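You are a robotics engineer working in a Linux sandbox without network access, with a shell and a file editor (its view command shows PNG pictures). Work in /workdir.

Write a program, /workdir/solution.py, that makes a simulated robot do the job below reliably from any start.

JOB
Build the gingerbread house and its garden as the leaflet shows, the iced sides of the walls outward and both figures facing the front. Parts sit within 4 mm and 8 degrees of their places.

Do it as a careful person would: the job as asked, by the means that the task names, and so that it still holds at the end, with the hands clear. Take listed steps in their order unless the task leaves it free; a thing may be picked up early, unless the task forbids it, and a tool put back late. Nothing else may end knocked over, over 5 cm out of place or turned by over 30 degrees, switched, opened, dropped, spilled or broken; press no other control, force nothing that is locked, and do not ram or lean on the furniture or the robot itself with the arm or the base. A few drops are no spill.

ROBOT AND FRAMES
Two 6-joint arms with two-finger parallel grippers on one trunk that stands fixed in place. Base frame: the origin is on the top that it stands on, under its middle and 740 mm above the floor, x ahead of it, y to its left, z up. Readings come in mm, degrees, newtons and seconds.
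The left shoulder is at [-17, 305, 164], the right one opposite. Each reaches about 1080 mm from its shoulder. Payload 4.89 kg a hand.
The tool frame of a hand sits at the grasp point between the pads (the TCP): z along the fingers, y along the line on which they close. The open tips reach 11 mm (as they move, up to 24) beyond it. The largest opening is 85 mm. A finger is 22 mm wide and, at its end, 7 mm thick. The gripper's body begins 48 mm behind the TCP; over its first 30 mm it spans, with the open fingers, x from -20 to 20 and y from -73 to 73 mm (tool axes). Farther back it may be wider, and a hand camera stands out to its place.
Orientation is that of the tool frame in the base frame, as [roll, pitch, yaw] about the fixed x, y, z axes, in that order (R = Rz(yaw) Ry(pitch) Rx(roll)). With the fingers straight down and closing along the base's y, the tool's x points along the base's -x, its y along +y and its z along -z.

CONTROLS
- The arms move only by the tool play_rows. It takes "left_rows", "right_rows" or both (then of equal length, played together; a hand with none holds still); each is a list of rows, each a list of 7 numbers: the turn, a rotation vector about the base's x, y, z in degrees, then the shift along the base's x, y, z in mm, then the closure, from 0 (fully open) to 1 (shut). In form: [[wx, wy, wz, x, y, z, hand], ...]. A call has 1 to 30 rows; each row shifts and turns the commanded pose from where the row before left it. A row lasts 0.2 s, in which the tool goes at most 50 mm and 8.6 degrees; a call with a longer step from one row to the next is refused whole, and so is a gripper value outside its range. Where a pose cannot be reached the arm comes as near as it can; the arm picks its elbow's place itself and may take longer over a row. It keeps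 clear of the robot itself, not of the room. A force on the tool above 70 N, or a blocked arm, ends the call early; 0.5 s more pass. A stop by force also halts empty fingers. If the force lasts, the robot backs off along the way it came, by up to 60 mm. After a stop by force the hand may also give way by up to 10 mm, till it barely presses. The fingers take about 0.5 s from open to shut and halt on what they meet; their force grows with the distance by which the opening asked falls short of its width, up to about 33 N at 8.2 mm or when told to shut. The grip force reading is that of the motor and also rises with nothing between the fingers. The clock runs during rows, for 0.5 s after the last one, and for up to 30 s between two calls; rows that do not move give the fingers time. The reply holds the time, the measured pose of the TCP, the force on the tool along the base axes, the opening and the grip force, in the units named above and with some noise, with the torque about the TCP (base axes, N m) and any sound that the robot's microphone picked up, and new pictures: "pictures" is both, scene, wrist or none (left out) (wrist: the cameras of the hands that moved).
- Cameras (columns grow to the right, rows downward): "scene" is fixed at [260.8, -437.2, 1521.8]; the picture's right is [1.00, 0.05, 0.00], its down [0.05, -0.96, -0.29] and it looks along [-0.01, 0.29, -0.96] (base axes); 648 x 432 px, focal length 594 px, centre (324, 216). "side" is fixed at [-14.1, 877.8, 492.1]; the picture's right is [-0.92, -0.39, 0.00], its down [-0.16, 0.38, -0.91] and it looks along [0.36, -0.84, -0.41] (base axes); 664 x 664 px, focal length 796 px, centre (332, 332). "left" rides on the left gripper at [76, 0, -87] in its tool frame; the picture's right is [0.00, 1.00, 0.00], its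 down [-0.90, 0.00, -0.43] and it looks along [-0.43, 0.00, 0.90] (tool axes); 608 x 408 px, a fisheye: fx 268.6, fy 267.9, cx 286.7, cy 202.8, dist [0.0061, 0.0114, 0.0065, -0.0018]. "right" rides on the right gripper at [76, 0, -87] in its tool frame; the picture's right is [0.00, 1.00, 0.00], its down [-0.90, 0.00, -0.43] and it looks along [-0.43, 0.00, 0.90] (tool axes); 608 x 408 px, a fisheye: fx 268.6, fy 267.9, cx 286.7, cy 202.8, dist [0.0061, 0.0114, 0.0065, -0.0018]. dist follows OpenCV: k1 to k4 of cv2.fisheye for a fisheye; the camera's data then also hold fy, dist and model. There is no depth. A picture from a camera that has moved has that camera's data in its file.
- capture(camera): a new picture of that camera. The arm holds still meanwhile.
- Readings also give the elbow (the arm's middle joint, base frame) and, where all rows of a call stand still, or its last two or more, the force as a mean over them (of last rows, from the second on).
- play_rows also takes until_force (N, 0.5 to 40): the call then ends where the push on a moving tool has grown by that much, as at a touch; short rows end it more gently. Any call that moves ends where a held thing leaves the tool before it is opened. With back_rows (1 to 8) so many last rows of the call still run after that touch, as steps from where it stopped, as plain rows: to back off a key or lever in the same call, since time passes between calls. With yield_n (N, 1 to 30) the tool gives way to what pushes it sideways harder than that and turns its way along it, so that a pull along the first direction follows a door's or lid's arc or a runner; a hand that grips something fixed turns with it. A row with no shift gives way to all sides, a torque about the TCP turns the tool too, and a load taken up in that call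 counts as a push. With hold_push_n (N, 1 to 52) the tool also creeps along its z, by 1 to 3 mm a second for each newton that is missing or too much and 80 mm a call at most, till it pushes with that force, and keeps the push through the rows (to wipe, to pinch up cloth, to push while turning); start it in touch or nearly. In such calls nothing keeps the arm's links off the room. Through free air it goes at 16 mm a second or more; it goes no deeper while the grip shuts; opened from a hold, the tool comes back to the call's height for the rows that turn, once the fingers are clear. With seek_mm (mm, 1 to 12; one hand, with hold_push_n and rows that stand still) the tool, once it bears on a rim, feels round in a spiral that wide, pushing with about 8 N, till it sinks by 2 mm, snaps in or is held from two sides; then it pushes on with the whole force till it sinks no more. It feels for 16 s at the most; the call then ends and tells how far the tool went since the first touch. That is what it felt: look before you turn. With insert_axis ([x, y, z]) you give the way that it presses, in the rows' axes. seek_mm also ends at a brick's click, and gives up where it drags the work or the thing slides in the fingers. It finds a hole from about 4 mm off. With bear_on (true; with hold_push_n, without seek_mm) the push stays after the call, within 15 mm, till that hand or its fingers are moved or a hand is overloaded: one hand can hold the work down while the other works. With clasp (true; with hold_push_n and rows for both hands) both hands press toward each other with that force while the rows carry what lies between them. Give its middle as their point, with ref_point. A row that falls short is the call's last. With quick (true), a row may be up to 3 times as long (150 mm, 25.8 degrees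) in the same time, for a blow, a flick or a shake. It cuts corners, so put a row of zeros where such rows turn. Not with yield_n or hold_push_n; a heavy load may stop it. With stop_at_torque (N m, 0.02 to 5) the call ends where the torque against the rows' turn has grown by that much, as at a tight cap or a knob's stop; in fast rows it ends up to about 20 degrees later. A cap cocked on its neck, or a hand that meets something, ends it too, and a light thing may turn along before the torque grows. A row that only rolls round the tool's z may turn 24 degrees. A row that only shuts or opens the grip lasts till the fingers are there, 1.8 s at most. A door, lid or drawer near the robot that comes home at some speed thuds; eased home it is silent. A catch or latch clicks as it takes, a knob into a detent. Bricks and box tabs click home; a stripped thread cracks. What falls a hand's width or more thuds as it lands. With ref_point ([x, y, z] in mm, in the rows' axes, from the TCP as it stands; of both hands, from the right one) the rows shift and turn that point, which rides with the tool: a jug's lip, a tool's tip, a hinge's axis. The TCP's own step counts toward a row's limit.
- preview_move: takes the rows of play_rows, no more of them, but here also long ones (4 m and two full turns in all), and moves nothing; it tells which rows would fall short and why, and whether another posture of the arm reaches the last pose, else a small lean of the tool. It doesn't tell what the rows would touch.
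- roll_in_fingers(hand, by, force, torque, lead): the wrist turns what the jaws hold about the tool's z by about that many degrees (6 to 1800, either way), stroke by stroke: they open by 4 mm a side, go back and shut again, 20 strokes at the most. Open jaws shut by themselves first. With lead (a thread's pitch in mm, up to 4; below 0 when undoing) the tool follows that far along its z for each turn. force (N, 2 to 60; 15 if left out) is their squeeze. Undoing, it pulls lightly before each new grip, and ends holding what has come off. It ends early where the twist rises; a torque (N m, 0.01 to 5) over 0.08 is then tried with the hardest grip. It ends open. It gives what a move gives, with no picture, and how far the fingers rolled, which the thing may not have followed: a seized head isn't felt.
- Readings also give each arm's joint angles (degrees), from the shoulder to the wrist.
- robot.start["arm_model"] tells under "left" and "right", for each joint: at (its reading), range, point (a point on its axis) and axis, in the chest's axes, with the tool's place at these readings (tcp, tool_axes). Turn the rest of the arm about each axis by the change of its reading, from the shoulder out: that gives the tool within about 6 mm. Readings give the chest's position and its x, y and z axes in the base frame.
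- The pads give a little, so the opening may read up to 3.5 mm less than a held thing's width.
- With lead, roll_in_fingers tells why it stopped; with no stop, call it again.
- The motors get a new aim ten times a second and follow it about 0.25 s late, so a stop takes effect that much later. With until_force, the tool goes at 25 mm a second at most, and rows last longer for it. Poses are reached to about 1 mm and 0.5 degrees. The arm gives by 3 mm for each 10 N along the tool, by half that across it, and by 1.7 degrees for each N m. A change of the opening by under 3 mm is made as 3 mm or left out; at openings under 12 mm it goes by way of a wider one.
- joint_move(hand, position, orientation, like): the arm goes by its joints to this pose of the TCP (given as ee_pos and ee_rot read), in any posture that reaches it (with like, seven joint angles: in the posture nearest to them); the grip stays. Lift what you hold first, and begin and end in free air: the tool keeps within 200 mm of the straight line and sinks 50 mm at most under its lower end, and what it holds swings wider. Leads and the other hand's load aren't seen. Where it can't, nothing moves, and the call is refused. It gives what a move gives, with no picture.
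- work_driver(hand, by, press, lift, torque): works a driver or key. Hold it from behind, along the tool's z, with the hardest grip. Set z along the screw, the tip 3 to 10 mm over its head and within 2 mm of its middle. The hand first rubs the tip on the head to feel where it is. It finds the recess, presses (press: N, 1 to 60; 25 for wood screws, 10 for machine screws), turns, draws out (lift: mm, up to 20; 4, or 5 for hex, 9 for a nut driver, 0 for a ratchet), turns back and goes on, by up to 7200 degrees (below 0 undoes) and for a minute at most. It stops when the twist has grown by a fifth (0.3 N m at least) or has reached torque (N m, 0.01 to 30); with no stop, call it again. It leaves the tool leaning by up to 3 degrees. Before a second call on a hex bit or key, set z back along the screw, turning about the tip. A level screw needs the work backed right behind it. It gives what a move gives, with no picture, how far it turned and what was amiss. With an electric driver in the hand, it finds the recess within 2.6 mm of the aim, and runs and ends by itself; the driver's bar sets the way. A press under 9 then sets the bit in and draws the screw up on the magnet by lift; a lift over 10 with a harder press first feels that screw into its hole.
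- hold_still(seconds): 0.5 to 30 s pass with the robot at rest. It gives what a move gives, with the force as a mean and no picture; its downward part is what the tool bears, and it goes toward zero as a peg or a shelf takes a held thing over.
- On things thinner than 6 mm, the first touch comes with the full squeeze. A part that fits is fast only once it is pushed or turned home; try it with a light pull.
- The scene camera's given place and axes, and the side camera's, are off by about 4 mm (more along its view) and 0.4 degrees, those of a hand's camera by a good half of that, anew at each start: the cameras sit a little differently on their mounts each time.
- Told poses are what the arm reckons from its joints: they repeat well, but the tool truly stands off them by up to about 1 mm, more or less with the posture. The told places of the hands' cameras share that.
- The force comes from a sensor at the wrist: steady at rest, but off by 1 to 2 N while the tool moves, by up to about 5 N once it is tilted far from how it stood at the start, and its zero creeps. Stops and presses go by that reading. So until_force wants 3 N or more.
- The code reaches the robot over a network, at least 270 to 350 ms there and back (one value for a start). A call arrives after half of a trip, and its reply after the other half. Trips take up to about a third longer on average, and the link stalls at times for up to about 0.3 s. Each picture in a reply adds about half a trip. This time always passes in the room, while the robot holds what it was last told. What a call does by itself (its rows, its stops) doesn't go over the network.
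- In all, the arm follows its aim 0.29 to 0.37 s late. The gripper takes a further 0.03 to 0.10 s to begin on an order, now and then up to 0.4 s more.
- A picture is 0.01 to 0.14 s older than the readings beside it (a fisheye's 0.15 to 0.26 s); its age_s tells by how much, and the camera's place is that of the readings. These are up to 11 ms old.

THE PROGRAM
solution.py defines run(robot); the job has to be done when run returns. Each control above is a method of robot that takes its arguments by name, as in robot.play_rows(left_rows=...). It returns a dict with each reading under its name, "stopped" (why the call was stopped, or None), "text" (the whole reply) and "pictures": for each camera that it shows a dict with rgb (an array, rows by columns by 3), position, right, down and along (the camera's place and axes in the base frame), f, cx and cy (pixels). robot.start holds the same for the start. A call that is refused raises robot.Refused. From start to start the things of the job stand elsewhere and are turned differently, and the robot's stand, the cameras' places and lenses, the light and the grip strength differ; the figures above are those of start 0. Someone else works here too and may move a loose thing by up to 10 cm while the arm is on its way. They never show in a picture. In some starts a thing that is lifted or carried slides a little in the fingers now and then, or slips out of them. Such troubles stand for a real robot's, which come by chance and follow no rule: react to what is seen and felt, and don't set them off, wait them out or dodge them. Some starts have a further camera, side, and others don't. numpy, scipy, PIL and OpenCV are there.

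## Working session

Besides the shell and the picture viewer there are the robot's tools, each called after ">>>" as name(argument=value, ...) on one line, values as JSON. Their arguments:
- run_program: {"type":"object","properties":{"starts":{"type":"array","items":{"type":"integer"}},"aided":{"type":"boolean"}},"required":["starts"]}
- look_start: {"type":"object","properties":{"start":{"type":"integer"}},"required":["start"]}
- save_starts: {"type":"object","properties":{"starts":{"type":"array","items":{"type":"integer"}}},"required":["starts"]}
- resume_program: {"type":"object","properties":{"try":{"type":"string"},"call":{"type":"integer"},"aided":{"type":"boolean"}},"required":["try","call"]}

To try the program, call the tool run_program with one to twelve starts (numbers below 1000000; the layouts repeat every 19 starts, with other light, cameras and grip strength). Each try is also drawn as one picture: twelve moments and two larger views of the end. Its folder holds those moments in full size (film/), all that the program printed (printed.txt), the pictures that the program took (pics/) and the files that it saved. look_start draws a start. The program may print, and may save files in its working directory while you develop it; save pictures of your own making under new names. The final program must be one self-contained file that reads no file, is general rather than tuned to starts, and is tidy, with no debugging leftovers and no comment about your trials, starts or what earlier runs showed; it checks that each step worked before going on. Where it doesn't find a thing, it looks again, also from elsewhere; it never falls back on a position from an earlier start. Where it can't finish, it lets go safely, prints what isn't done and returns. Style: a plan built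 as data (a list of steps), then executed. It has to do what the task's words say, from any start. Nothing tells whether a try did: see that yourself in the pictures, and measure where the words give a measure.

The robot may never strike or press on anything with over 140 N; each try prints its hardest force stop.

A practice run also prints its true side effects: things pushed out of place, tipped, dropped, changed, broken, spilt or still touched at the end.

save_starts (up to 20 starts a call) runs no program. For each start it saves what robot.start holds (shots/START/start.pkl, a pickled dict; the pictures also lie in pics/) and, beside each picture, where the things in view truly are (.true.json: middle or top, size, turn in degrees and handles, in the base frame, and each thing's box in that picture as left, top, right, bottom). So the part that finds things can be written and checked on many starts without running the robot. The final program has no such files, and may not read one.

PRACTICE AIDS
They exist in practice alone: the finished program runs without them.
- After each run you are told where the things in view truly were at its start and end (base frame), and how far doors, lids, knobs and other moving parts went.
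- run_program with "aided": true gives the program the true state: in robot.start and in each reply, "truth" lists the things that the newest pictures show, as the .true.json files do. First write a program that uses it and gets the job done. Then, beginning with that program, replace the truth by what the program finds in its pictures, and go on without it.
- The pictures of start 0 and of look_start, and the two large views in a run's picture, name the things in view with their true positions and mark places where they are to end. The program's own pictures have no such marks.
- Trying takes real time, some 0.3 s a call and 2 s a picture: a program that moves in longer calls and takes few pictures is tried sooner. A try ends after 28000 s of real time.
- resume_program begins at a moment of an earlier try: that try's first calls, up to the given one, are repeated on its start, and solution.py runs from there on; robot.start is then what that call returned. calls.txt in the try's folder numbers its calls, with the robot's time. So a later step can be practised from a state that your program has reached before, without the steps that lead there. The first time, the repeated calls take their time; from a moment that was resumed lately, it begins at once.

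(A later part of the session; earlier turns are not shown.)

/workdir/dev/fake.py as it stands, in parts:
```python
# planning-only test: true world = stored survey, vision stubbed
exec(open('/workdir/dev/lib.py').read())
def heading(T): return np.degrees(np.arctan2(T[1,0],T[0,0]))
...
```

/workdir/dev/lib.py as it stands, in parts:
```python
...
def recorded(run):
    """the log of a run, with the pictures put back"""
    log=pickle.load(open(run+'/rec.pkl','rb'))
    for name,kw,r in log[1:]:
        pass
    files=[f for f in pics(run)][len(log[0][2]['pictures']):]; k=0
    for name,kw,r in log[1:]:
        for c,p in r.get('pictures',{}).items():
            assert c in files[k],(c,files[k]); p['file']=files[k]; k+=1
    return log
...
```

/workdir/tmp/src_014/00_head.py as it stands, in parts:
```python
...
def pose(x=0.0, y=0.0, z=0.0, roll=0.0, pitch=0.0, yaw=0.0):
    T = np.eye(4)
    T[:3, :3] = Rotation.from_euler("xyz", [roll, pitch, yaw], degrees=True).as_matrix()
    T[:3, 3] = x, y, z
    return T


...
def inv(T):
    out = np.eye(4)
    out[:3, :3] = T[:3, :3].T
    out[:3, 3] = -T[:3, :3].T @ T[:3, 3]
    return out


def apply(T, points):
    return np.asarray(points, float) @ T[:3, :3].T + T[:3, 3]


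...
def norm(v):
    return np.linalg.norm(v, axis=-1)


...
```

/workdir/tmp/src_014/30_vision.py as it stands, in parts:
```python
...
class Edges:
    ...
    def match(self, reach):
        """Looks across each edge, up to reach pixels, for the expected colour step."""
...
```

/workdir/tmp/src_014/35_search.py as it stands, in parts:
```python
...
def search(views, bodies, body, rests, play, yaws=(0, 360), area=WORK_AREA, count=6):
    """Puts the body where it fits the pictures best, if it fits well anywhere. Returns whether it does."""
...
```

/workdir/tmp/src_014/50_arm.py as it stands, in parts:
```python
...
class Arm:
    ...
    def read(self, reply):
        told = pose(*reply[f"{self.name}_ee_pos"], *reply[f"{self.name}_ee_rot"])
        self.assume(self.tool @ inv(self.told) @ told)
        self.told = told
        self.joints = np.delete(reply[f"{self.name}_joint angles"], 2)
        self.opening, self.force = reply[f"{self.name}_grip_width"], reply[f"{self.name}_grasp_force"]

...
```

>>> run_program(starts=[20,26,27,24,29,32,23,33,30,31,37,35], aided=true)

```text
start 20: the program ran to its end; ended at 1917 s after 695 calls; force stops 0; side effects: none; picture: runs/014_start20/film.png
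truly, at the start (base frame, mm): iced house board middle [247.0, 150.0, 13.0], turned -89.0 degrees; gingerbread gable middle [347.0, 384.0, 60.0], turned -92.0 degrees; gingerbread gable middle [347.0, -93.0, 60.0], turned -90.0 degrees; gingerbread wall middle [300.0, 364.0, 36.0], turned -92.0 degrees; gingerbread wall middle [301.0, -71.0, 36.0], turned -90.0 degrees; forked tree half middle [303.0, 448.0, 38.0], turned -92.0 degrees; forked tree half middle [301.0, -155.0, 38.0], turned -90.0 degrees; pointed tree half middle [351.0, 496.0, 46.0], turned -92.0 degrees; pointed tree half middle [347.0, -205.0, 46.0], turned -90.0 degrees; gingerbread man middle [305.0, 510.0, 40.0], turned -92.0 degrees; snowman biscuit middle [301.0, -217.0, 41.0], turned -90.0 degrees; biscuit fence middle [201.0, 497.0, 26.0], turned -92.0 degrees; biscuit fence middle [197.0, -201.0, 26.0], turned -90.0 degrees; gingerbread roof panel middle [193.0, 386.0, 20.0], turned -92.0 degrees; lollipop middle [156.0, 541.0, 18.0], turned 27.0 degrees; gingerbread roof panel middle [193.0, -89.0, 20.0], turned -90.0 degrees
truly, at the end (base frame, mm): iced house board middle [247.0, 150.0, 13.0], turned -89.0 degrees; gingerbread gable middle [332.0, 150.0, 64.0], turned 90.0 degrees; gingerbread gable middle [234.0, 150.0, 64.0], turned -89.0 degrees; gingerbread wall middle [283.0, 197.0, 40.0], turned -179.0 degrees; gingerbread wall middle [283.0, 103.0, 40.0], turned 1.0 degrees; forked tree half middle [298.0, 258.0, 42.0], turned 1.0 degrees; forked tree half middle [300.0, 43.0, 42.0], turned 1.0 degrees; pointed tree half middle [298.0, 259.0, 50.0], turned -89.0 degrees; pointed tree half middle [301.0, 43.0, 50.0], turned -90.0 degrees; gingerbread man middle [189.0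, 184.0, 44.0], turned -89.0 degrees; snowman biscuit middle [190.0, 110.0, 45.0], turned -89.0 degrees; biscuit fence middle [201.0, 497.0, 26.0], turned -92.0 degrees; biscuit fence middle [197.0, -201.0, 26.0], turned -90.0 degrees; gingerbread roof panel middle [284.0, 113.0, 100.0], turned 0.0 degrees; lollipop middle [220.0, 195.0, 19.0], turned 13.0 degrees; gingerbread roof panel middle [283.0, 187.0, 100.0], turned 0.0 degrees
right roof panel: the roof panel is not where it was
orange lollipop: the orange lollipop has shifted too far in the fingers
orange lollipop: the orange lollipop did not stay in its place
orange lollipop: there is no way to bring a orange lollipop to its place
orange lollipop: there is no way to bring a orange lollipop to its place
orange lollipop: there is no way to bring a orange lollipop to its place
orange lollipop: there is no way to bring a orange lollipop to its place
orange lollipop: there is no way to bring a orange lollipop to its place
orange lollipop: there is no way to bring a orange lollipop to its place
Not done: orange lollipop, purple lollipop, left fence, right fence

start 26: the program ran to its end; ended at 2138 s after 763 calls; force stops 0; side effects: none; picture: runs/014_start26/film.png
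truly, at the start (base frame, mm): iced house board middle [304.0, 97.0, 13.0], turned -89.0 degrees; gingerbread gable middle [381.0, 338.0, 60.0], turned -93.0 degrees; gingerbread gable middle [410.0, -142.0, 60.0], turned -89.0 degrees; gingerbread wall middle [334.0, 318.0, 36.0], turned -93.0 degrees; gingerbread wall middle [363.0, -121.0, 36.0], turned -89.0 degrees; forked tree half middle [338.0, 402.0, 38.0], turned -93.0 degrees; forked tree half middle [365.0, -205.0, 38.0], turned -89.0 degrees; pointed tree half middle [386.0, 450.0, 46.0], turned -93.0 degrees; pointed tree half middle [412.0, -254.0, 46.0], turned -89.0 degrees; gingerbread man middle [341.0, 464.0, 40.0], turned -93.0 degrees; snowman biscuit middle [366.0, -267.0, 41.0], turned -89.0 degrees; biscuit fence middle [236.0, 453.0, 26.0], turned -93.0 degrees; biscuit fence middle [262.0, -253.0, 26.0], turned -89.0 degrees; gingerbread roof panel middle [227.0, 341.0, 20.0], turned -93.0 degrees; lollipop middle [203.0, 486.0, 18.0], turned 4.0 degrees; gingerbread roof panel middle [256.0, -141.0, 20.0], turned -89.0 degrees
truly, at the end (base frame, mm): iced house board middle [304.0, 97.0, 13.0], turned -89.0 degrees; gingerbread gable middle [388.0, 98.0, 64.0], turned 91.0 degrees; gingerbread gable middle [291.0, 97.0, 64.0], turned -89.0 degrees; gingerbread wall middle [339.0, 144.0, 40.0], turned -179.0 degrees; gingerbread wall middle [341.0, 51.0, 40.0], turned 1.0 degrees; forked tree half middle [354.0, 205.0, 42.0], turned 1.0 degrees; forked tree half middle [358.0, -10.0, 42.0], turned 1.0 degrees; pointed tree half middle [354.0, 206.0, 50.0], turned 91.0 degrees; pointed tree half middle [358.0, -10.0, 50.0], turned 91.0 degrees; gingerbread man middle [245.0, 130.0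, 44.0], turned -88.0 degrees; snowman biscuit middle [247.0, 55.0, 45.0], turned -89.0 degrees; biscuit fence middle [236.0, 453.0, 26.0], turned -93.0 degrees; biscuit fence middle [262.0, -253.0, 26.0], turned -89.0 degrees; gingerbread roof panel middle [341.0, 61.0, 100.0], turned 1.0 degrees; lollipop middle [267.0, 208.0, 41.0], turned 86.0 degrees; gingerbread roof panel middle [339.0, 134.0, 100.0], turned -179.0 degrees
candy stick: the fingers met something on their way to the candy stick
orange lollipop: the orange lollipop does not sit in the fingers as it did
orange lollipop: there is no way to bring a orange lollipop to its place
orange lollipop: the orange lollipop does not go into its place
orange lollipop: the orange lollipop did not stay in its place
orange lollipop: the orange lollipop has shifted too far in the fingers
orange lollipop: the orange lollipop is not where it was
orange lollipop: the orange lollipop has shifted too far in the fingers
Not done: orange lollipop, purple lollipop, left fence, right fence

start 27: the program ran to its end; ended at 1396 s after 558 calls; force stops 0; side effects: none; picture: runs/014_start27/film.png
truly, at the start (base frame, mm): iced house board middle [238.0, 163.0, 13.0], turned 10.0 degrees; gingerbread gable middle [347.0, 393.0, 60.0], turned -90.0 degrees; gingerbread gable middle [344.0, -91.0, 60.0], turned -87.0 degrees; gingerbread wall middle [301.0, 371.0, 36.0], turned -90.0 degrees; gingerbread wall middle [297.0, -72.0, 36.0], turned -87.0 degrees; forked tree half middle [301.0, 455.0, 38.0], turned -90.0 degrees; forked tree half middle [301.0, -156.0, 38.0], turned -87.0 degrees; pointed tree half middle [347.0, 505.0, 46.0], turned -90.0 degrees; pointed tree half middle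 [350.0, -203.0, 46.0], turned -87.0 degrees; gingerbread man middle [301.0, 517.0, 40.0], turned -90.0 degrees; snowman biscuit middle [305.0, -218.0, 41.0], turned -87.0 degrees; biscuit fence middle [197.0, 501.0, 26.0], turned -90.0 degrees; biscuit fence middle [200.0, -208.0, 26.0], turned -87.0 degrees; gingerbread roof panel middle [193.0, 389.0, 20.0], turned -90.0 degrees; lollipop middle [265.0, 524.0, 18.0], turned -161.0 degrees; gingerbread roof panel middle [190.0, -96.0, 20.0], turned -87.0 degrees
truly, at the end (base frame, mm): iced house board middle [238.0, 163.0, 13.0], turned 10.0 degrees; gingerbread gable middle [223.0, 246.0, 64.0], turned -170.0 degrees; gingerbread wall middle [186.0, 190.0, 40.0], turned -80.0 degrees; gingerbread wall middle [277.0, 206.0, 40.0], turned 100.0 degrees; forked tree half middle [123.0, 195.0, 42.0], turned 100.0 degrees; forked tree half middle [335.0, 233.0, 42.0], turned -79.0 degrees; pointed tree half middle [123.0, 195.0, 50.0], turned -170.0 degrees; pointed tree half middle [336.0, 233.0, 50.0], turned -169.0 degrees; gingerbread man middle [215.0, 100.0, 44.0], turned 10.0 degrees; snowman biscuit middle [288.0, 113.0, 45.0], turned 10.0 degrees; biscuit fence middle [347.0, 91.0, 30.0], turned -170.0 degrees; biscuit fence middle [160.0, 58.0, 30.0], turned 11.0 degrees; gingerbread roof panel middle [268.0, 204.0, 100.0], turned 100.0 degrees; lollipop middle [138.0, 107.0, 41.0], turned 67.0 degrees; gingerbread roof panel middle [196.0, 192.0, 100.0], turned -80.0 degrees; lollipop middle [353.0, 150.0, 41.0], turned 169.0 degrees
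The house and its garden are built.

start 24: the program ran to its end; ended at 1576 s after 586 calls; force stops 0; side effects: none; picture: runs/014_start24/film.png
truly, at the start (base frame, mm): iced house board middle [305.0, 100.0, 13.0], turned -90.0 degrees; gingerbread gable middle [397.0, 343.0, 60.0], turned -90.0 degrees; gingerbread gable middle [397.0, -143.0, 60.0], turned -90.0 degrees; gingerbread wall middle [351.0, 321.0, 36.0], turned -90.0 degrees; gingerbread wall middle [351.0, -121.0, 36.0], turned -90.0 degrees; forked tree half middle [351.0, 405.0, 38.0], turned -90.0 degrees; forked tree half middle [351.0, -205.0, 38.0], turned -90.0 degrees; pointed tree half middle [397.0, 455.0, 46.0], turned -90.0 degrees; pointed tree half middle [397.0, -255.0, 46.0], turned -90.0 degrees; gingerbread man middle [351.0, 467.0, 40.0], turned -90.0 degrees; snowman biscuit middle [351.0, -267.0, 41.0], turned -90.0 degrees; biscuit fence middle [247.0, 451.0, 26.0], turned -90.0 degrees; biscuit fence middle [247.0, -251.0, 26.0], turned -90.0 degrees; gingerbread roof panel middle [228.0, 334.0, 20.0], turned -38.0 degrees; lollipop middle [333.0, 490.0, 10.0], turned 8.0 degrees; gingerbread roof panel middle [224.0, -130.0, 20.0], turned 80.0 degrees
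truly, at the end (base frame, mm): iced house board middle [305.0, 100.0, 13.0], turned -90.0 degrees; gingerbread gable middle [389.0, 100.0, 64.0], turned 90.0 degrees; gingerbread gable middle [292.0, 100.0, 64.0], turned -90.0 degrees; gingerbread wall middle [341.0, 146.0, 40.0], turned -180.0 degrees; gingerbread wall middle [341.0, 54.0, 40.0], turned 0.0 degrees; forked tree half middle [357.0, 208.0, 42.0], turned 0.0 degrees; forked tree half middle [356.0, -8.0, 42.0], turned 180.0 degrees; pointed tree half middle [357.0, 208.0, 50.0], turned 90.0 degrees; pointed tree half middle [357.0, -8.0, 50.0], turned 90.0 degrees; gingerbread man middle [247.0, 134.0, 44.0], turned -89.0 degrees; snowman biscuit middle [247.0, 60.0, 45.0], turned -90.0 degrees; biscuit fence middle [215.0, 3.0, 30.0], turned -90.0 degrees; biscuit fence middle [215.0, 196.0, 30.0], turned 90.0 degrees; gingerbread roof panel middle [340.0, 63.0, 100.0], turned 0.0 degrees; lollipop middle [271.0, 205.0, 41.0], turned 82.0 degrees; gingerbread roof panel middle [341.0, 137.0, 100.0], turned 0.0 degrees
orange lollipop: the orange lollipop has slipped out of the fingers
The house and its garden are built.

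start 29: the program ran to its end; ended at 1520 s after 590 calls; force stops 0; side effects: none; picture: runs/014_start29/film.png
truly, at the start (base frame, mm): iced house board middle [294.0, 91.0, 13.0], turned -90.0 degrees; gingerbread gable middle [397.0, 340.0, 60.0], turned -88.0 degrees; gingerbread gable middle [401.0, -146.0, 60.0], turned -90.0 degrees; gingerbread wall middle [352.0, 316.0, 36.0], turned -88.0 degrees; gingerbread wall middle [355.0, -124.0, 36.0], turned -90.0 degrees; forked tree half middle [348.0, 400.0, 38.0], turned -88.0 degrees; forked tree half middle [355.0, -208.0, 38.0], turned -90.0 degrees; pointed tree half middle [392.0, 452.0, 46.0], turned -88.0 degrees; pointed tree half middle [401.0, -258.0, 46.0], turned -90.0 degrees; gingerbread man middle [346.0, 462.0, 40.0], turned -88.0 degrees; snowman biscuit middle [355.0, -270.0, 41.0], turned -90.0 degrees; biscuit fence middle [243.0, 442.0, 26.0], turned -88.0 degrees; biscuit fence middle [251.0, -253.0, 26.0], turned -90.0 degrees; gingerbread roof panel middle [243.0, 330.0, 20.0], turned -88.0 degrees; lollipop middle [191.0, 480.0, 10.0], turned -43.0 degrees; gingerbread roof panel middle [247.0, -141.0, 20.0], turned -90.0 degrees
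truly, at the end (base frame, mm): iced house board middle [294.0, 91.0, 13.0], turned -90.0 degrees; gingerbread gable middle [379.0, 91.0, 64.0], turned 90.0 degrees; gingerbread gable middle [281.0, 91.0, 64.0], turned -90.0 degrees; gingerbread wall middle [330.0, 138.0, 40.0], turned 180.0 degrees; gingerbread wall middle [330.0, 45.0, 40.0], turned 0.0 degrees; forked tree half middle [346.0, 199.0, 42.0], turned 0.0 degrees; forked tree half middle [346.0, -16.0, 42.0], turned -180.0 degrees; pointed tree half middle [346.0, 199.0, 50.0], turned 90.0 degrees; pointed tree half middle [346.0, -16.0, 50.0], turned 90.0 degrees; gingerbread man middle [236.0, 126.0, 44.0], turned -89.0 degrees; snowman biscuit middle [236.0, 51.0, 45.0], turned -90.0 degrees; biscuit fence middle [203.0, -5.0, 30.0], turned -90.0 degrees; biscuit fence middle [204.0, 188.0, 30.0], turned 90.0 degrees; gingerbread roof panel middle [330.0, 54.0, 100.0], turned 180.0 degrees; lollipop middle [257.0, 201.0, 41.0], turned -145.0 degrees; gingerbread roof panel middle [329.0, 128.0, 100.0], turned 180.0 degrees
The house and its garden are built.

start 32: the program ran to its end; ended at 1972 s after 720 calls; force stops 0; side effects: none; picture: runs/014_start32/film.png
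truly, at the start (base frame, mm): iced house board middle [297.0, 102.0, 13.0], turned -90.0 degrees; gingerbread gable middle [391.0, 341.0, 60.0], turned -93.0 degrees; gingerbread gable middle [385.0, -133.0, 60.0], turned -90.0 degrees; gingerbread wall middle [344.0, 321.0, 36.0], turned -93.0 degrees; gingerbread wall middle [339.0, -111.0, 36.0], turned -90.0 degrees; forked tree half middle [348.0, 405.0, 38.0], turned -93.0 degrees; forked tree half middle [339.0, -195.0, 38.0], turned -90.0 degrees; pointed tree half middle [396.0, 453.0, 46.0], turned -93.0 degrees; pointed tree half middle [385.0, -245.0, 46.0], turned -90.0 degrees; gingerbread man middle [351.0, 467.0, 40.0], turned -93.0 degrees; snowman biscuit middle [339.0, -257.0, 41.0], turned -90.0 degrees; biscuit fence middle [246.0, 456.0, 26.0], turned -93.0 degrees; biscuit fence middle [235.0, -240.0, 26.0], turned -90.0 degrees; gingerbread roof panel middle [237.0, 345.0, 20.0], turned -93.0 degrees; lollipop middle [285.0, 486.0, 18.0], turned -53.0 degrees; gingerbread roof panel middle [231.0, -128.0, 20.0], turned -90.0 degrees
truly, at the end (base frame, mm): iced house board middle [297.0, 102.0, 13.0], turned -90.0 degrees; gingerbread gable middle [381.0, 102.0, 64.0], turned 90.0 degrees; gingerbread gable middle [284.0, 102.0, 64.0], turned -90.0 degrees; gingerbread wall middle [333.0, 148.0, 40.0], turned -180.0 degrees; gingerbread wall middle [333.0, 56.0, 40.0], turned 0.0 degrees; forked tree half middle [348.0, 210.0, 42.0], turned 1.0 degrees; forked tree half middle [349.0, -5.0, 42.0], turned -180.0 degrees; pointed tree half middle [348.0, 210.0, 50.0], turned 91.0 degrees; pointed tree half middle [349.0, -5.0, 50.0], turned 90.0 degrees; gingerbread man middle [239.0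, 136.0, 44.0], turned -90.0 degrees; snowman biscuit middle [239.0, 62.0, 45.0], turned -89.0 degrees; biscuit fence middle [207.0, 5.0, 30.0], turned -90.0 degrees; biscuit fence middle [206.0, 197.0, 30.0], turned 91.0 degrees; gingerbread roof panel middle [333.0, 66.0, 100.0], turned 0.0 degrees; lollipop middle [263.0, 212.0, 41.0], turned -21.0 degrees; gingerbread roof panel middle [333.0, 139.0, 100.0], turned 180.0 degrees
orange lollipop: the orange lollipop does not sit in the fingers as it did
orange lollipop: the orange lollipop does not sit in the fingers as it did
orange lollipop: the orange lollipop does not sit in the fingers as it did
orange lollipop: the orange lollipop does not sit in the fingers as it did
orange lollipop: there is no way to bring a orange lollipop to its place
purple lollipop: the purple lollipop has slipped out of the fingers
The house and its garden are built.

start 23: the program ran to its end; ended at 1217 s after 480 calls; force stops 0; side effects: none; picture: runs/014_start23/film.png
truly, at the start (base frame, mm): iced house board middle [271.0, 123.0, 13.0], turned -175.0 degrees; gingerbread gable middle [346.0, 388.0, 60.0], turned -88.0 degrees; gingerbread gable middle [347.0, -93.0, 60.0], turned -90.0 degrees; gingerbread wall middle [301.0, 365.0, 36.0], turned -88.0 degrees; gingerbread wall middle [301.0, -71.0, 36.0], turned -90.0 degrees; forked tree half middle [298.0, 449.0, 38.0], turned -88.0 degrees; forked tree half middle [301.0, -155.0, 38.0], turned -90.0 degrees; pointed tree half middle [342.0, 500.0, 46.0], turned -88.0 degrees; pointed tree half middle [347.0, -205.0, 46.0], turned -90.0 degrees; gingerbread man middle [296.0, 510.0, 40.0], turned -88.0 degrees; snowman biscuit middle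 [301.0, -217.0, 41.0], turned -90.0 degrees; biscuit fence middle [192.0, 491.0, 26.0], turned -88.0 degrees; biscuit fence middle [197.0, -201.0, 26.0], turned -90.0 degrees; gingerbread roof panel middle [245.0, 331.0, 20.0], turned 94.0 degrees; lollipop middle [257.0, 546.0, 18.0], turned -21.0 degrees; gingerbread roof panel middle [193.0, -89.0, 20.0], turned -90.0 degrees
truly, at the end (base frame, mm): iced house board middle [271.0, 123.0, 13.0], turned -175.0 degrees; gingerbread gable middle [270.0, 135.0, 64.0], turned -176.0 degrees; gingerbread gable middle [278.0, 39.0, 64.0], turned 5.0 degrees; gingerbread wall middle [228.0, 84.0, 40.0], turned -86.0 degrees; gingerbread wall middle [320.0, 90.0, 40.0], turned 95.0 degrees; forked tree half middle [168.0, 62.0, 42.0], turned -85.0 degrees; forked tree half middle [383.0, 80.0, 42.0], turned 95.0 degrees; pointed tree half middle [168.0, 62.0, 50.0], turned 4.0 degrees; pointed tree half middle [384.0, 80.0, 50.0], turned -175.0 degrees; gingerbread man middle [301.0, 184.0, 44.0], turned -175.0 degrees; snowman biscuit middle [228.0, 178.0, 45.0], turned -175.0 degrees; biscuit fence middle [192.0, 491.0, 26.0], turned -88.0 degrees; biscuit fence middle [197.0, -201.0, 26.0], turned -90.0 degrees; gingerbread roof panel middle [237.0, 84.0, 100.0], turned 95.0 degrees; lollipop middle [331.0, 169.0, 34.0], turned -167.0 degrees; gingerbread roof panel middle [311.0, 90.0, 100.0], turned -85.0 degrees
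right forked tree half: the forked tree half does not go into its place
orange lollipop: the orange lollipop did not stay in its place
orange lollipop: the right arm did not arrive (it fell short)
orange lollipop: the right arm did not arrive (it fell short)
orange lollipop: the right arm did not arrive (it fell short)
orange lollipop: the right arm did not arrive (it fell short)
orange lollipop: the right arm did not arrive (it fell short)
orange lollipop: the right arm did not arrive (it fell short)
orange lollipop: the right arm did not arrive (it fell short)
orange lollipop: the right arm did not arrive (it fell short)
orange lollipop: the right arm did not arrive (it fell short)
orange lollipop: the right arm did not arrive (it fell short)
orange lollipop: the right arm did not arrive (it fell short)
Stopped: the right arm did not arrive (it fell short)
Not done: orange lollipop, purple lollipop, left fence, right fence

start 33: the program ran to its end; ended at 2233 s after 808 calls; force stops 0; side effects: none; picture: runs/014_start33/film.png
truly, at the start (base frame, mm): iced house board middle [255.0, 150.0, 13.0], turned -90.0 degrees; gingerbread gable middle [347.0, 393.0, 60.0], turned -90.0 degrees; gingerbread gable middle [345.0, -95.0, 60.0], turned -90.0 degrees; gingerbread wall middle [301.0, 371.0, 36.0], turned -90.0 degrees; gingerbread wall middle [299.0, -73.0, 36.0], turned -90.0 degrees; forked tree half middle [301.0, 455.0, 38.0], turned -90.0 degrees; forked tree half middle [299.0, -157.0, 38.0], turned -90.0 degrees; pointed tree half middle [347.0, 505.0, 46.0], turned -90.0 degrees; pointed tree half middle [345.0, -207.0, 46.0], turned -90.0 degrees; gingerbread man middle [301.0, 517.0, 40.0], turned -90.0 degrees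; snowman biscuit middle [299.0, -219.0, 41.0], turned -90.0 degrees; biscuit fence middle [197.0, 501.0, 26.0], turned -90.0 degrees; biscuit fence middle [195.0, -203.0, 26.0], turned -90.0 degrees; gingerbread roof panel middle [231.0, 387.0, 20.0], turned 89.0 degrees; lollipop middle [249.0, 509.0, 37.0], turned -90.0 degrees; gingerbread roof panel middle [191.0, -91.0, 20.0], turned -90.0 degrees
truly, at the end (base frame, mm): iced house board middle [255.0, 150.0, 13.0], turned -90.0 degrees; gingerbread gable middle [340.0, 150.0, 64.0], turned 90.0 degrees; gingerbread gable middle [242.0, 150.0, 64.0], turned -90.0 degrees; gingerbread wall middle [291.0, 196.0, 40.0], turned 179.0 degrees; gingerbread wall middle [291.0, 103.0, 40.0], turned 0.0 degrees; forked tree half middle [307.0, 258.0, 42.0], turned 0.0 degrees; forked tree half middle [307.0, 42.0, 42.0], turned -180.0 degrees; pointed tree half middle [306.0, 258.0, 50.0], turned -91.0 degrees; pointed tree half middle [308.0, 42.0, 50.0], turned 90.0 degrees; gingerbread man middle [197.0, 184.0, 44.0], turned -90.0 degrees; snowman biscuit middle [197.0, 111.0, 45.0], turned -90.0 degrees; biscuit fence middle [165.0, 53.0, 30.0], turned 90.0 degrees; biscuit fence middle [165.0, 246.0, 30.0], turned 90.0 degrees; gingerbread roof panel middle [291.0, 113.0, 100.0], turned 180.0 degrees; lollipop middle [221.0, 258.0, 41.0], turned -128.0 degrees; gingerbread roof panel middle [291.0, 187.0, 100.0], turned 180.0 degrees
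orange lollipop: the orange lollipop does not go into its place
purple lollipop: the purple lollipop is not where it was
purple lollipop: the purple lollipop is not where it was
purple lollipop: the purple lollipop is not where it was
purple lollipop: the purple lollipop does not sit in the fingers as it did
The house and its garden are built.

start 30: the program ran to its end; ended at 1435 s after 542 calls; force stops 0; side effects: none; picture: runs/014_start30/film.png
truly, at the start (base frame, mm): iced house board middle [294.0, 51.0, 13.0], turned -92.0 degrees; gingerbread gable middle [388.0, 297.0, 60.0], turned -88.0 degrees; gingerbread gable middle [380.0, -194.0, 60.0], turned -89.0 degrees; gingerbread wall middle [342.0, 274.0, 36.0], turned -88.0 degrees; gingerbread wall middle [334.0, -172.0, 36.0], turned -89.0 degrees; forked tree half middle [340.0, 358.0, 38.0], turned -88.0 degrees; forked tree half middle [335.0, -256.0, 38.0], turned -89.0 degrees; pointed tree half middle [385.0, 409.0, 46.0], turned -88.0 degrees; pointed tree half middle [382.0, -306.0, 46.0], turned -89.0 degrees; gingerbread man middle [339.0, 420.0, 40.0], turned -88.0 degrees; snowman biscuit middle [336.0, -318.0, 41.0], turned -89.0 degrees; biscuit fence middle [235.0, 401.0, 26.0], turned -88.0 degrees; biscuit fence middle [232.0, -304.0, 26.0], turned -89.0 degrees; gingerbread roof panel middle [234.0, 289.0, 20.0], turned -88.0 degrees; lollipop middle [287.0, 410.0, 37.0], turned -89.0 degrees; gingerbread roof panel middle [226.0, -192.0, 20.0], turned -89.0 degrees
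truly, at the end (base frame, mm): iced house board middle [294.0, 51.0, 13.0], turned -92.0 degrees; gingerbread gable middle [379.0, 47.0, 64.0], turned 88.0 degrees; gingerbread gable middle [282.0, 51.0, 64.0], turned -92.0 degrees; gingerbread wall middle [333.0, 95.0, 40.0], turned 178.0 degrees; gingerbread wall middle [328.0, 3.0, 40.0], turned -2.0 degrees; forked tree half middle [351.0, 157.0, 42.0], turned 177.0 degrees; forked tree half middle [342.0, -59.0, 42.0], turned -2.0 degrees; pointed tree half middle [351.0, 157.0, 50.0], turned -92.0 degrees; pointed tree half middle [342.0, -58.0, 50.0], turned 88.0 degrees; gingerbread man middle [238.0, 87.0, 44.0], turned -92.0 degrees; snowman biscuit middle [234.0, 13.0, 45.0], turned -92.0 degrees; biscuit fence middle [208.0, 151.0, 30.0], turned 88.0 degrees; biscuit fence middle [200.0, -41.0, 30.0], turned 87.0 degrees; gingerbread roof panel middle [329.0, 12.0, 100.0], turned 178.0 degrees; lollipop middle [263.0, 158.0, 41.0], turned 45.0 degrees; gingerbread roof panel middle [332.0, 86.0, 100.0], turned -2.0 degrees
The house and its garden are built.

start 31: the program ran to its end; ended at 1343 s after 541 calls; force stops 0; side effects: none; picture: runs/014_start31/film.png
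truly, at the start (base frame, mm): iced house board middle [309.0, 101.0, 13.0], turned -91.0 degrees; gingerbread gable middle [403.0, 336.0, 60.0], turned -95.0 degrees; gingerbread gable middle [410.0, -136.0, 60.0], turned -89.0 degrees; gingerbread wall middle [355.0, 318.0, 36.0], turned -95.0 degrees; gingerbread wall middle [363.0, -115.0, 36.0], turned -89.0 degrees; forked tree half middle [362.0, 402.0, 38.0], turned -95.0 degrees; forked tree half middle [366.0, -199.0, 38.0], turned -89.0 degrees; pointed tree half middle [412.0, 448.0, 46.0], turned -95.0 degrees; pointed tree half middle [413.0, -248.0, 46.0], turned -89.0 degrees; gingerbread man middle [367.0, 463.0, 40.0], turned -95.0 degrees; snowman biscuit middle [367.0, -261.0, 41.0], turned -89.0 degrees; biscuit fence middle [262.0, 456.0, 26.0], turned -95.0 degrees; biscuit fence middle [263.0, -247.0, 26.0], turned -89.0 degrees; gingerbread roof panel middle [222.0, 330.0, 20.0], turned -21.0 degrees; lollipop middle [223.0, 451.0, 18.0], turned 124.0 degrees; gingerbread roof panel middle [256.0, -136.0, 20.0], turned -89.0 degrees
truly, at the end (base frame, mm): iced house board middle [309.0, 101.0, 13.0], turned -91.0 degrees; gingerbread gable middle [394.0, 100.0, 64.0], turned 89.0 degrees; gingerbread gable middle [297.0, 102.0, 64.0], turned -91.0 degrees; gingerbread wall middle [346.0, 148.0, 40.0], turned 180.0 degrees; gingerbread wall middle [345.0, 55.0, 40.0], turned -1.0 degrees; forked tree half middle [362.0, 209.0, 42.0], turned -1.0 degrees; forked tree half middle [360.0, -7.0, 42.0], turned -1.0 degrees; pointed tree half middle [363.0, 209.0, 50.0], turned -91.0 degrees; pointed tree half middle [360.0, -7.0, 50.0], turned -91.0 degrees; gingerbread man middle [251.0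, 136.0, 44.0], turned -91.0 degrees; snowman biscuit middle [250.0, 62.0, 45.0], turned -90.0 degrees; biscuit fence middle [220.0, 198.0, 30.0], turned 89.0 degrees; biscuit fence middle [218.0, 7.0, 30.0], turned -91.0 degrees; gingerbread roof panel middle [344.0, 64.0, 100.0], turned -1.0 degrees; lollipop middle [275.0, 213.0, 41.0], turned -50.0 degrees; gingerbread roof panel middle [346.0, 138.0, 100.0], turned 179.0 degrees
The house and its garden are built.

start 37: the program ran to its end; ended at 1409 s after 552 calls; force stops 0; side effects: none; picture: runs/014_start37/film.png
truly, at the start (base frame, mm): iced house board middle [305.0, 100.0, 13.0], turned -90.0 degrees; gingerbread gable middle [413.0, 342.0, 60.0], turned -91.0 degrees; gingerbread gable middle [397.0, -143.0, 60.0], turned -90.0 degrees; gingerbread wall middle [366.0, 321.0, 36.0], turned -91.0 degrees; gingerbread wall middle [351.0, -121.0, 36.0], turned -90.0 degrees; forked tree half middle [368.0, 405.0, 38.0], turned -91.0 degrees; forked tree half middle [351.0, -205.0, 38.0], turned -90.0 degrees; pointed tree half middle [415.0, 454.0, 46.0], turned -91.0 degrees; pointed tree half middle [397.0, -255.0, 46.0], turned -90.0 degrees; gingerbread man middle [369.0, 467.0, 40.0], turned -91.0 degrees; snowman biscuit middle [351.0, -267.0, 41.0], turned -90.0 degrees; biscuit fence middle [265.0, 453.0, 26.0], turned -91.0 degrees; biscuit fence middle [247.0, -251.0, 26.0], turned -90.0 degrees; gingerbread roof panel middle [247.0, 330.0, 20.0], turned -180.0 degrees; lollipop middle [310.0, 480.0, 18.0], turned 114.0 degrees; gingerbread roof panel middle [243.0, -139.0, 20.0], turned -90.0 degrees
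truly, at the end (base frame, mm): iced house board middle [305.0, 100.0, 13.0], turned -90.0 degrees; gingerbread gable middle [390.0, 100.0, 64.0], turned 90.0 degrees; gingerbread gable middle [292.0, 100.0, 64.0], turned -90.0 degrees; gingerbread wall middle [341.0, 146.0, 40.0], turned 180.0 degrees; gingerbread wall middle [341.0, 54.0, 40.0], turned 0.0 degrees; forked tree half middle [357.0, 208.0, 42.0], turned 180.0 degrees; forked tree half middle [357.0, -8.0, 42.0], turned 0.0 degrees; pointed tree half middle [358.0, 207.0, 50.0], turned 90.0 degrees; pointed tree half middle [356.0, -8.0, 50.0], turned -90.0 degrees; gingerbread man middle [247.0, 134.0, 44.0], turned -90.0 degrees; snowman biscuit middle [247.0, 60.0, 45.0], turned -90.0 degrees; biscuit fence middle [215.0, 3.0, 30.0], turned -90.0 degrees; biscuit fence middle [215.0, 195.0, 30.0], turned -90.0 degrees; gingerbread roof panel middle [340.0, 63.0, 100.0], turned 0.0 degrees; lollipop middle [273.0, 210.0, 41.0], turned -24.0 degrees; gingerbread roof panel middle [342.0, 137.0, 100.0], turned 0.0 degrees
left roof panel: the roof panel has slipped out of the fingers
The house and its garden are built.

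start 35: the program ran to its end; ended at 1542 s after 577 calls; force stops 0; side effects: none; picture: runs/014_start35/film.png
truly, at the start (base frame, mm): iced house board middle [285.0, 97.0, 13.0], turned -87.0 degrees; gingerbread gable middle [381.0, 337.0, 60.0], turned -92.0 degrees; gingerbread gable middle [397.0, -143.0, 60.0], turned -90.0 degrees; gingerbread wall middle [334.0, 317.0, 36.0], turned -92.0 degrees; gingerbread wall middle [351.0, -121.0, 36.0], turned -90.0 degrees; forked tree half middle [337.0, 400.0, 38.0], turned -92.0 degrees; forked tree half middle [351.0, -205.0, 38.0], turned -90.0 degrees; pointed tree half middle [384.0, 449.0, 46.0], turned -92.0 degrees; pointed tree half middle [397.0, -255.0, 46.0], turned -90.0 degrees; gingerbread man middle [339.0, 462.0, 40.0], turned -92.0 degrees; snowman biscuit middle [351.0, -267.0, 41.0], turned -90.0 degrees; biscuit fence middle [234.0, 450.0, 26.0], turned -92.0 degrees; biscuit fence middle [247.0, -251.0, 26.0], turned -90.0 degrees; gingerbread roof panel middle [227.0, 338.0, 20.0], turned -92.0 degrees; lollipop middle [286.0, 456.0, 37.0], turned -92.0 degrees; gingerbread roof panel middle [243.0, -139.0, 20.0], turned -90.0 degrees
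truly, at the end (base frame, mm): iced house board middle [285.0, 97.0, 13.0], turned -87.0 degrees; gingerbread gable middle [369.0, 103.0, 64.0], turned 94.0 degrees; gingerbread gable middle [273.0, 97.0, 64.0], turned -86.0 degrees; gingerbread wall middle [318.0, 145.0, 40.0], turned -177.0 degrees; gingerbread wall middle [324.0, 53.0, 40.0], turned 3.0 degrees; forked tree half middle [331.0, 208.0, 42.0], turned -177.0 degrees; forked tree half middle [344.0, -7.0, 42.0], turned 4.0 degrees; pointed tree half middle [331.0, 208.0, 50.0], turned 94.0 degrees; pointed tree half middle [344.0, -7.0, 50.0], turned 94.0 degrees; gingerbread man middle [226.0, 128.0, 44.0], turned -87.0 degrees; snowman biscuit middle [230.0, 53.0, 45.0], turned -86.0 degrees; biscuit fence middle [201.0, -5.0, 30.0], turned -87.0 degrees; biscuit fence middle [189.0, 187.0, 30.0], turned 93.0 degrees; gingerbread roof panel middle [324.0, 63.0, 100.0], turned 4.0 degrees; lollipop middle [245.0, 200.0, 41.0], turned 48.0 degrees; gingerbread roof panel middle [319.0, 136.0, 100.0], turned -176.0 degrees
right fence: the right arm did not arrive (it fell short)
right fence: the right arm did not arrive (it fell short)
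The house and its garden are built.
```

```bash
cd /workdir; export OMP_NUM_THREADS=1; cat > dev/l.sh <<'EOF'
#!/bin/bash
# l.sh RUN pattern n : digest of the log from the first line that matches
awk -v p="$2" 'index($0,p){f=1} f' /workdir/runs/$1/log.txt | grep -v "^\[[^]]*\]        [a-z]" | sed -E 's/; (wall|gable|roof panel|forked tree half|pointed tree half|gingerbread man|snowman|candy stick|fence) [0-9.]+\/[0-9]+ (;|$| cpu)/;/g; s/ p[0-9]+ t[0-9]+//; s/ +/ /g; s/\[ /[/g; s/ cpu [0-9.]+//; s/lollipop/lol/g' | grep -v "fit [0-9] \(board\|tray\)[^;]*\(; tray[^;]*\)\?\(;.*\)\?$(echo $4)XX" | head -${3:-40} | cut -c1-${W:-190}
EOF
chmod +x dev/l.sh; dev/l.sh 014_start20 "STEP orange" 200 | grep -v " fit .* board" | head -60
```

```text
[419] STEP orange lol 0
[423] fit 2 tray 0.81/1194 [-0.1 0.1 -0. 0. 0. -0. ]; orange lol 0.65/156 [0.1 0.5 -0.2 -0.3 0.5 -0. ]
[423] inspected orange lol [164. 527.2 12. 84.3 3.9 26.9] -> [164.5 525. 17.9 89.7 3.6 28.2]
[423] chose table [231.4 604.4 10.5 80. -0. 65.9] cost 9.0
[423] pick left orange lol [164.5 525. 17.9 89.7 3.6 28.2] grip 2 tilt 48 tool in part [3.8 18.4 -9.1 -35.9 -36.4 116.7]
[426] fit 1 tray 0.81/600 [-0.1 -0.3 0. 0. 0. -0.1]; orange lol 0.84/66 [0.4 0.1 -0.8 -0.3 -0.2 -0. ]
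[428] fit 2 tray 0.81/1264 [0. 0.1 -0. -0. 0. 0.1]; orange lol 0.79/127 [-0. 0.9 -0.4 -1.1 -0.1 0. ]
[430] felt [2.6, -0.7, 0.3]
[431] grip 18.5 -> 20.8 6.5
[439] fit 3 tray 0.78/1971 [0.3 0.2 -0.1 -0. -0. 0.1]
[439] held doubt [0.2 0. 0.3 -0. 0.3 0.1] w 20.8 5.9 on board [-454.8 -10. 49.4 79.7 0.3 155.4]
[440] felt [2.4, 0.7, 0.4]
[442] fit 2 tray 0.78/1371 [0.1 -0.2 -0. -0. 0. -0. ]
[442] held [0.2 0. 0.2 -0.6 0.2 0.3] w 20.8 6.4 on board [-454.6 -10.8 27.2 79.8 0. 154.7]
[443] felt [2.7, 1.0, 0.0]
[445] fit 2 tray 0.79/1381 [-0. -0. -0. -0. 0. 0.]
[445] held [0.1 0.1 0.1 -0.1 0.2 -0.6] w 20.8 5.9 on board [-454.2 -10.4 12.5 80.2 0.2 155.4]
[449] fit 2 tray 0.80/1274 [0.1 -0.1 0. -0. 0. -0. ]; orange lol 0.84/90 [-0. 0.7 -0.2 2. 0.2 0. ]
[449] placed table off by [-0. 0.7 -0.2 2. 0.2 0. ]
[449] STEP orange lol 1
[449] chose orange lol [211.9 257.5 59.1 -0. -0.1 -89.4] cost 6.6
[449] pick left orange lol [231.1 604.5 11.1 82. 0. 66.1] grip 1 tilt 40 tool in part [-0.8 17.1 10. -171.8 -41.7 -96.3]
[453] fit 1 tray 0.81/344 [0.2 0.3 0. -0. 0. 0.1]; orange lol 0.82/24 [0.3 -1.1 -0. -0.5 0.1 -0. ]
[455] fit 2 tray 0.79/723 [-0. 0.2 0. -0. 0. -0. ]; orange lol 0.74/59 [-0. -0.3 -0.4 -0.1 -0.1 -0. ]
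[457] felt [0.1, -1.3, 2.3]
[458] grip 18.5 -> 20.0 4.0
[465] held doubt [0.4 0.6 -1.3 5.3 1.8 -4.9] w 20.0 3.8 on board [-108.3 -33. 103.7 -2.7 -0.6 36.9]
[466] felt [1.1, -1.7, 0.9]
[468] held [-0. -0. -0. 0. 0.1 0.1] w 20.0 3.3 on board [-108.3 -34.5 79.7 0.2 -0.1 30. ]
[469] felt [0.8, -1.7, 3.5]
[471] held [0. 0. 0. -1.2 -0.2 -0.2] w 20.0 3.5 on board [-107.6 -33.7 59.2 -0.1 1.1 29.4]
[475] placed orange lol off by [-4.6 2.4 0. -3.9 -1.9 -0. ]
[475] STEP orange lol 2
[475] chose orange lol [211.7 257.7 59. -0. -0.1 -89.3] cost 1.9
[475] pick left orange lol [211.4 263. 59.1 -4. -2. -59.2] grip 0 tilt 10 tool in part [1.9 -3.6 15.8 179.8 -14.5 119.4]
[483] felt [0.1, -0.3, 1.4]
[484] grip 18.5 -> 20.4 3.0
[486] grip 17.9 -> 20.4 3.8
[493] held doubt [1. -0. -0.5 -4.6 1.5 3.5] w 20.4 4.4 on board [-108.5 -33.8 101.3 3.1 -2.3 25.3]
[494] felt [-0.3, -0.9, 1.0]
[496] held [0. -0. -0. 1.3 0.5 0. ] w 20.4 4.0 on board [-108.6 -34. 79.9 -0.1 1.6 30. ]
[497] felt [0.2, -0.6, 1.0]
[499] held [-0.1 0.1 -0. -0.1 -0. 0.1] w 20.4 3.2 on board [-108.3 -33.6 58.9 0. -0.2 29.9]
[503] placed orange lol off by [-4. 3.3 -0. -0.8 0.7 0. ]
[503] STEP orange lol 3
[503] chose orange lol [211.7 257.2 59.2 -0. -0.1 -89.4] cost 1.7
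[503] pick left orange lol [212.4 262.3 59.1 -0.8 0.7 -59.4] grip 0 tilt 0 tool in part [-0.2 -0.2 16.4 179.6 -1. 74.4]
[510] felt [0.1, -0.7, 0.9]
[511] grip 18.5 -> 20.8 3.4
[520] held doubt [0.2 0.3 0.2 -10.7 -0.5 -0.5] w 20.8 4.2 on board [-107.3 -34.9 102.1 -3.4 -10.4 -44.6]
[521] felt [0.8, -0.3, 1.1]
[523] held [0.1 -0.1 0.1 -2.3 -0.1 -0.1] w 20.8 4.2 on board [-107.7 -33.6 79. -0.9 -2.5 -44.9]
[523] SETBACK the orange lol has shifted too far in the fingers
[524] felt [-0.2, -0.5, 0.4]
[536] survey lost []
[536] STEP orange lol 4
[544] held doubt [1. 0.1 0.7 3. -0.9 0.5] w 20.8 4.2 on board [-109.1 -34.1 101.1 -0.2 3.3 14.7]
[545] felt [0.3, -1.2, 0.9]
[547] held [-0. 0. -0. -1.6 0.1 0.1] w 20.8 3.9 on board [-107.7 -33.9 79.2 -0.2 -1.2 14.6]
[548] felt [-0.1, -0.5, 1.3]
```

```bash
cd /workdir; export OMP_NUM_THREADS=1; sed -n '/def alike/,/^$/p' src/10_solid.py; grep -n "SOCKET\|BALL_" src/20_kit.py | head; cat > dev/lp.py <<'EOF'
exec(open('/workdir/dev/lib.py').read())
import re
for d in sorted(glob.glob('/workdir/runs/01[2-9]_*')):
    if len(sys.argv)>1 and sys.argv[1] not in d: continue
    try: log=pickle.load(open(d+'/rec.pkl','rb'))
    except Exception: continue
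    L=open(d+'/log.txt').read().splitlines()
    for i,l in enumerate(L):
        m=re.match(r'\[(\d+) .*placed (orange|purple) lollipop off by (.*)',l)
        if m:
            c=int(m[1]); held=next(x for x in L[i::-1] if ' held ' in x); hb=np.array(re.search(r'on board \[(.*?)\]',held)[1].split(),float)
            tr=[t for k in (c,c-1) for t in log[k][2].get('truth',[])]; bd=next((t for k in range(c,0,-1) for t in log[k][2].get('truth',[]) if 'board' in t['name']),None)
            if bd is None: continue
            B=pose(*bd['middle'][:2],0,yaw=bd['turn']['yaw']); s=-1 if m[2]=='orange' else 1
            ls=[(apply(inv(B),t['middle'])-[108*s,-34,0],t['turn']) for t in tr if t['name']=='lollipop']; ls=[x for x in ls if norm(x[0][:2])<20]
            print(d[-11:],m[2][0],'held',(hb-[108*s,-34,60,0,0,0])[:5].round(1),'after',m[3].replace('  ',' '),'true',(ls[0][0].round(1),ls[0][1]['tilt']) if ls else '')
EOF
python dev/lp.py | sed 's/array//; s/  */ /g'
```

```text
    def alike(self, A, B, distance, angle):
        """Whether the shape lies much the same in both poses."""
        traces = np.einsum("sij,ij->s", (A @ self.symmetries)[:, :3, :3], B[:3, :3])
        return (norm(apply(A, self.middle) - apply(B, self.middle)) < distance
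                and traces.max() > 1 + 2 * math.cos(math.radians(angle)))

9:SOCKET_TOP = 26.0
10:BALL_RADIUS = 10.5
11:BALL_HEIGHT = 47.5
114:    return Shape([lathe(arc(0, 0, BALL_RADIUS + 0.1, -80, 80, 9), colour),
115:                  lathe([(2.3, -BALL_HEIGHT), (2.3, -9)], ICING, sides=12)], spins(72))
146:        solids.append(lathe([(10, BOARD_TOP), (7.1, SOCKET_TOP)], ICING, pose(side * 108, -34)))Traceback (most recent call last):
  File "/workdir/dev/lp.py", line 14, in <module>
    B=pose(*bd['middle'][:2],0,yaw=bd['turn']['yaw']); s=-1 if m[2]=='orange' else 1
            ~~^^^^^^^^^^
KeyError: 'middle'
```

```bash
cd /workdir; export OMP_NUM_THREADS=1; python - <<'EOF'
import pickle
log=pickle.load(open('/workdir/runs/014_start20/rec.pkl','rb'))
for t in log[475][2]['truth']:
    if 'loll' in str(t) or 'board' in str(t): print(t)
EOF
```

```text
{'name': 'iced house board', 'centre': [247.0, 150.0, 13.0], 'size': [290.0, 220.0, 26.0], 'yaw': -89.0, 'tilt': 0, 'foot_top_z': [0.0, 26.0]}
{'name': 'lollipop', 'centre': [212.0, 260.0, 41.0], 'size': [21.0, 21.0, 58.0], 'yaw': -82.0, 'tilt': 8, 'foot_top_z': [11.0, 71.0]}
```

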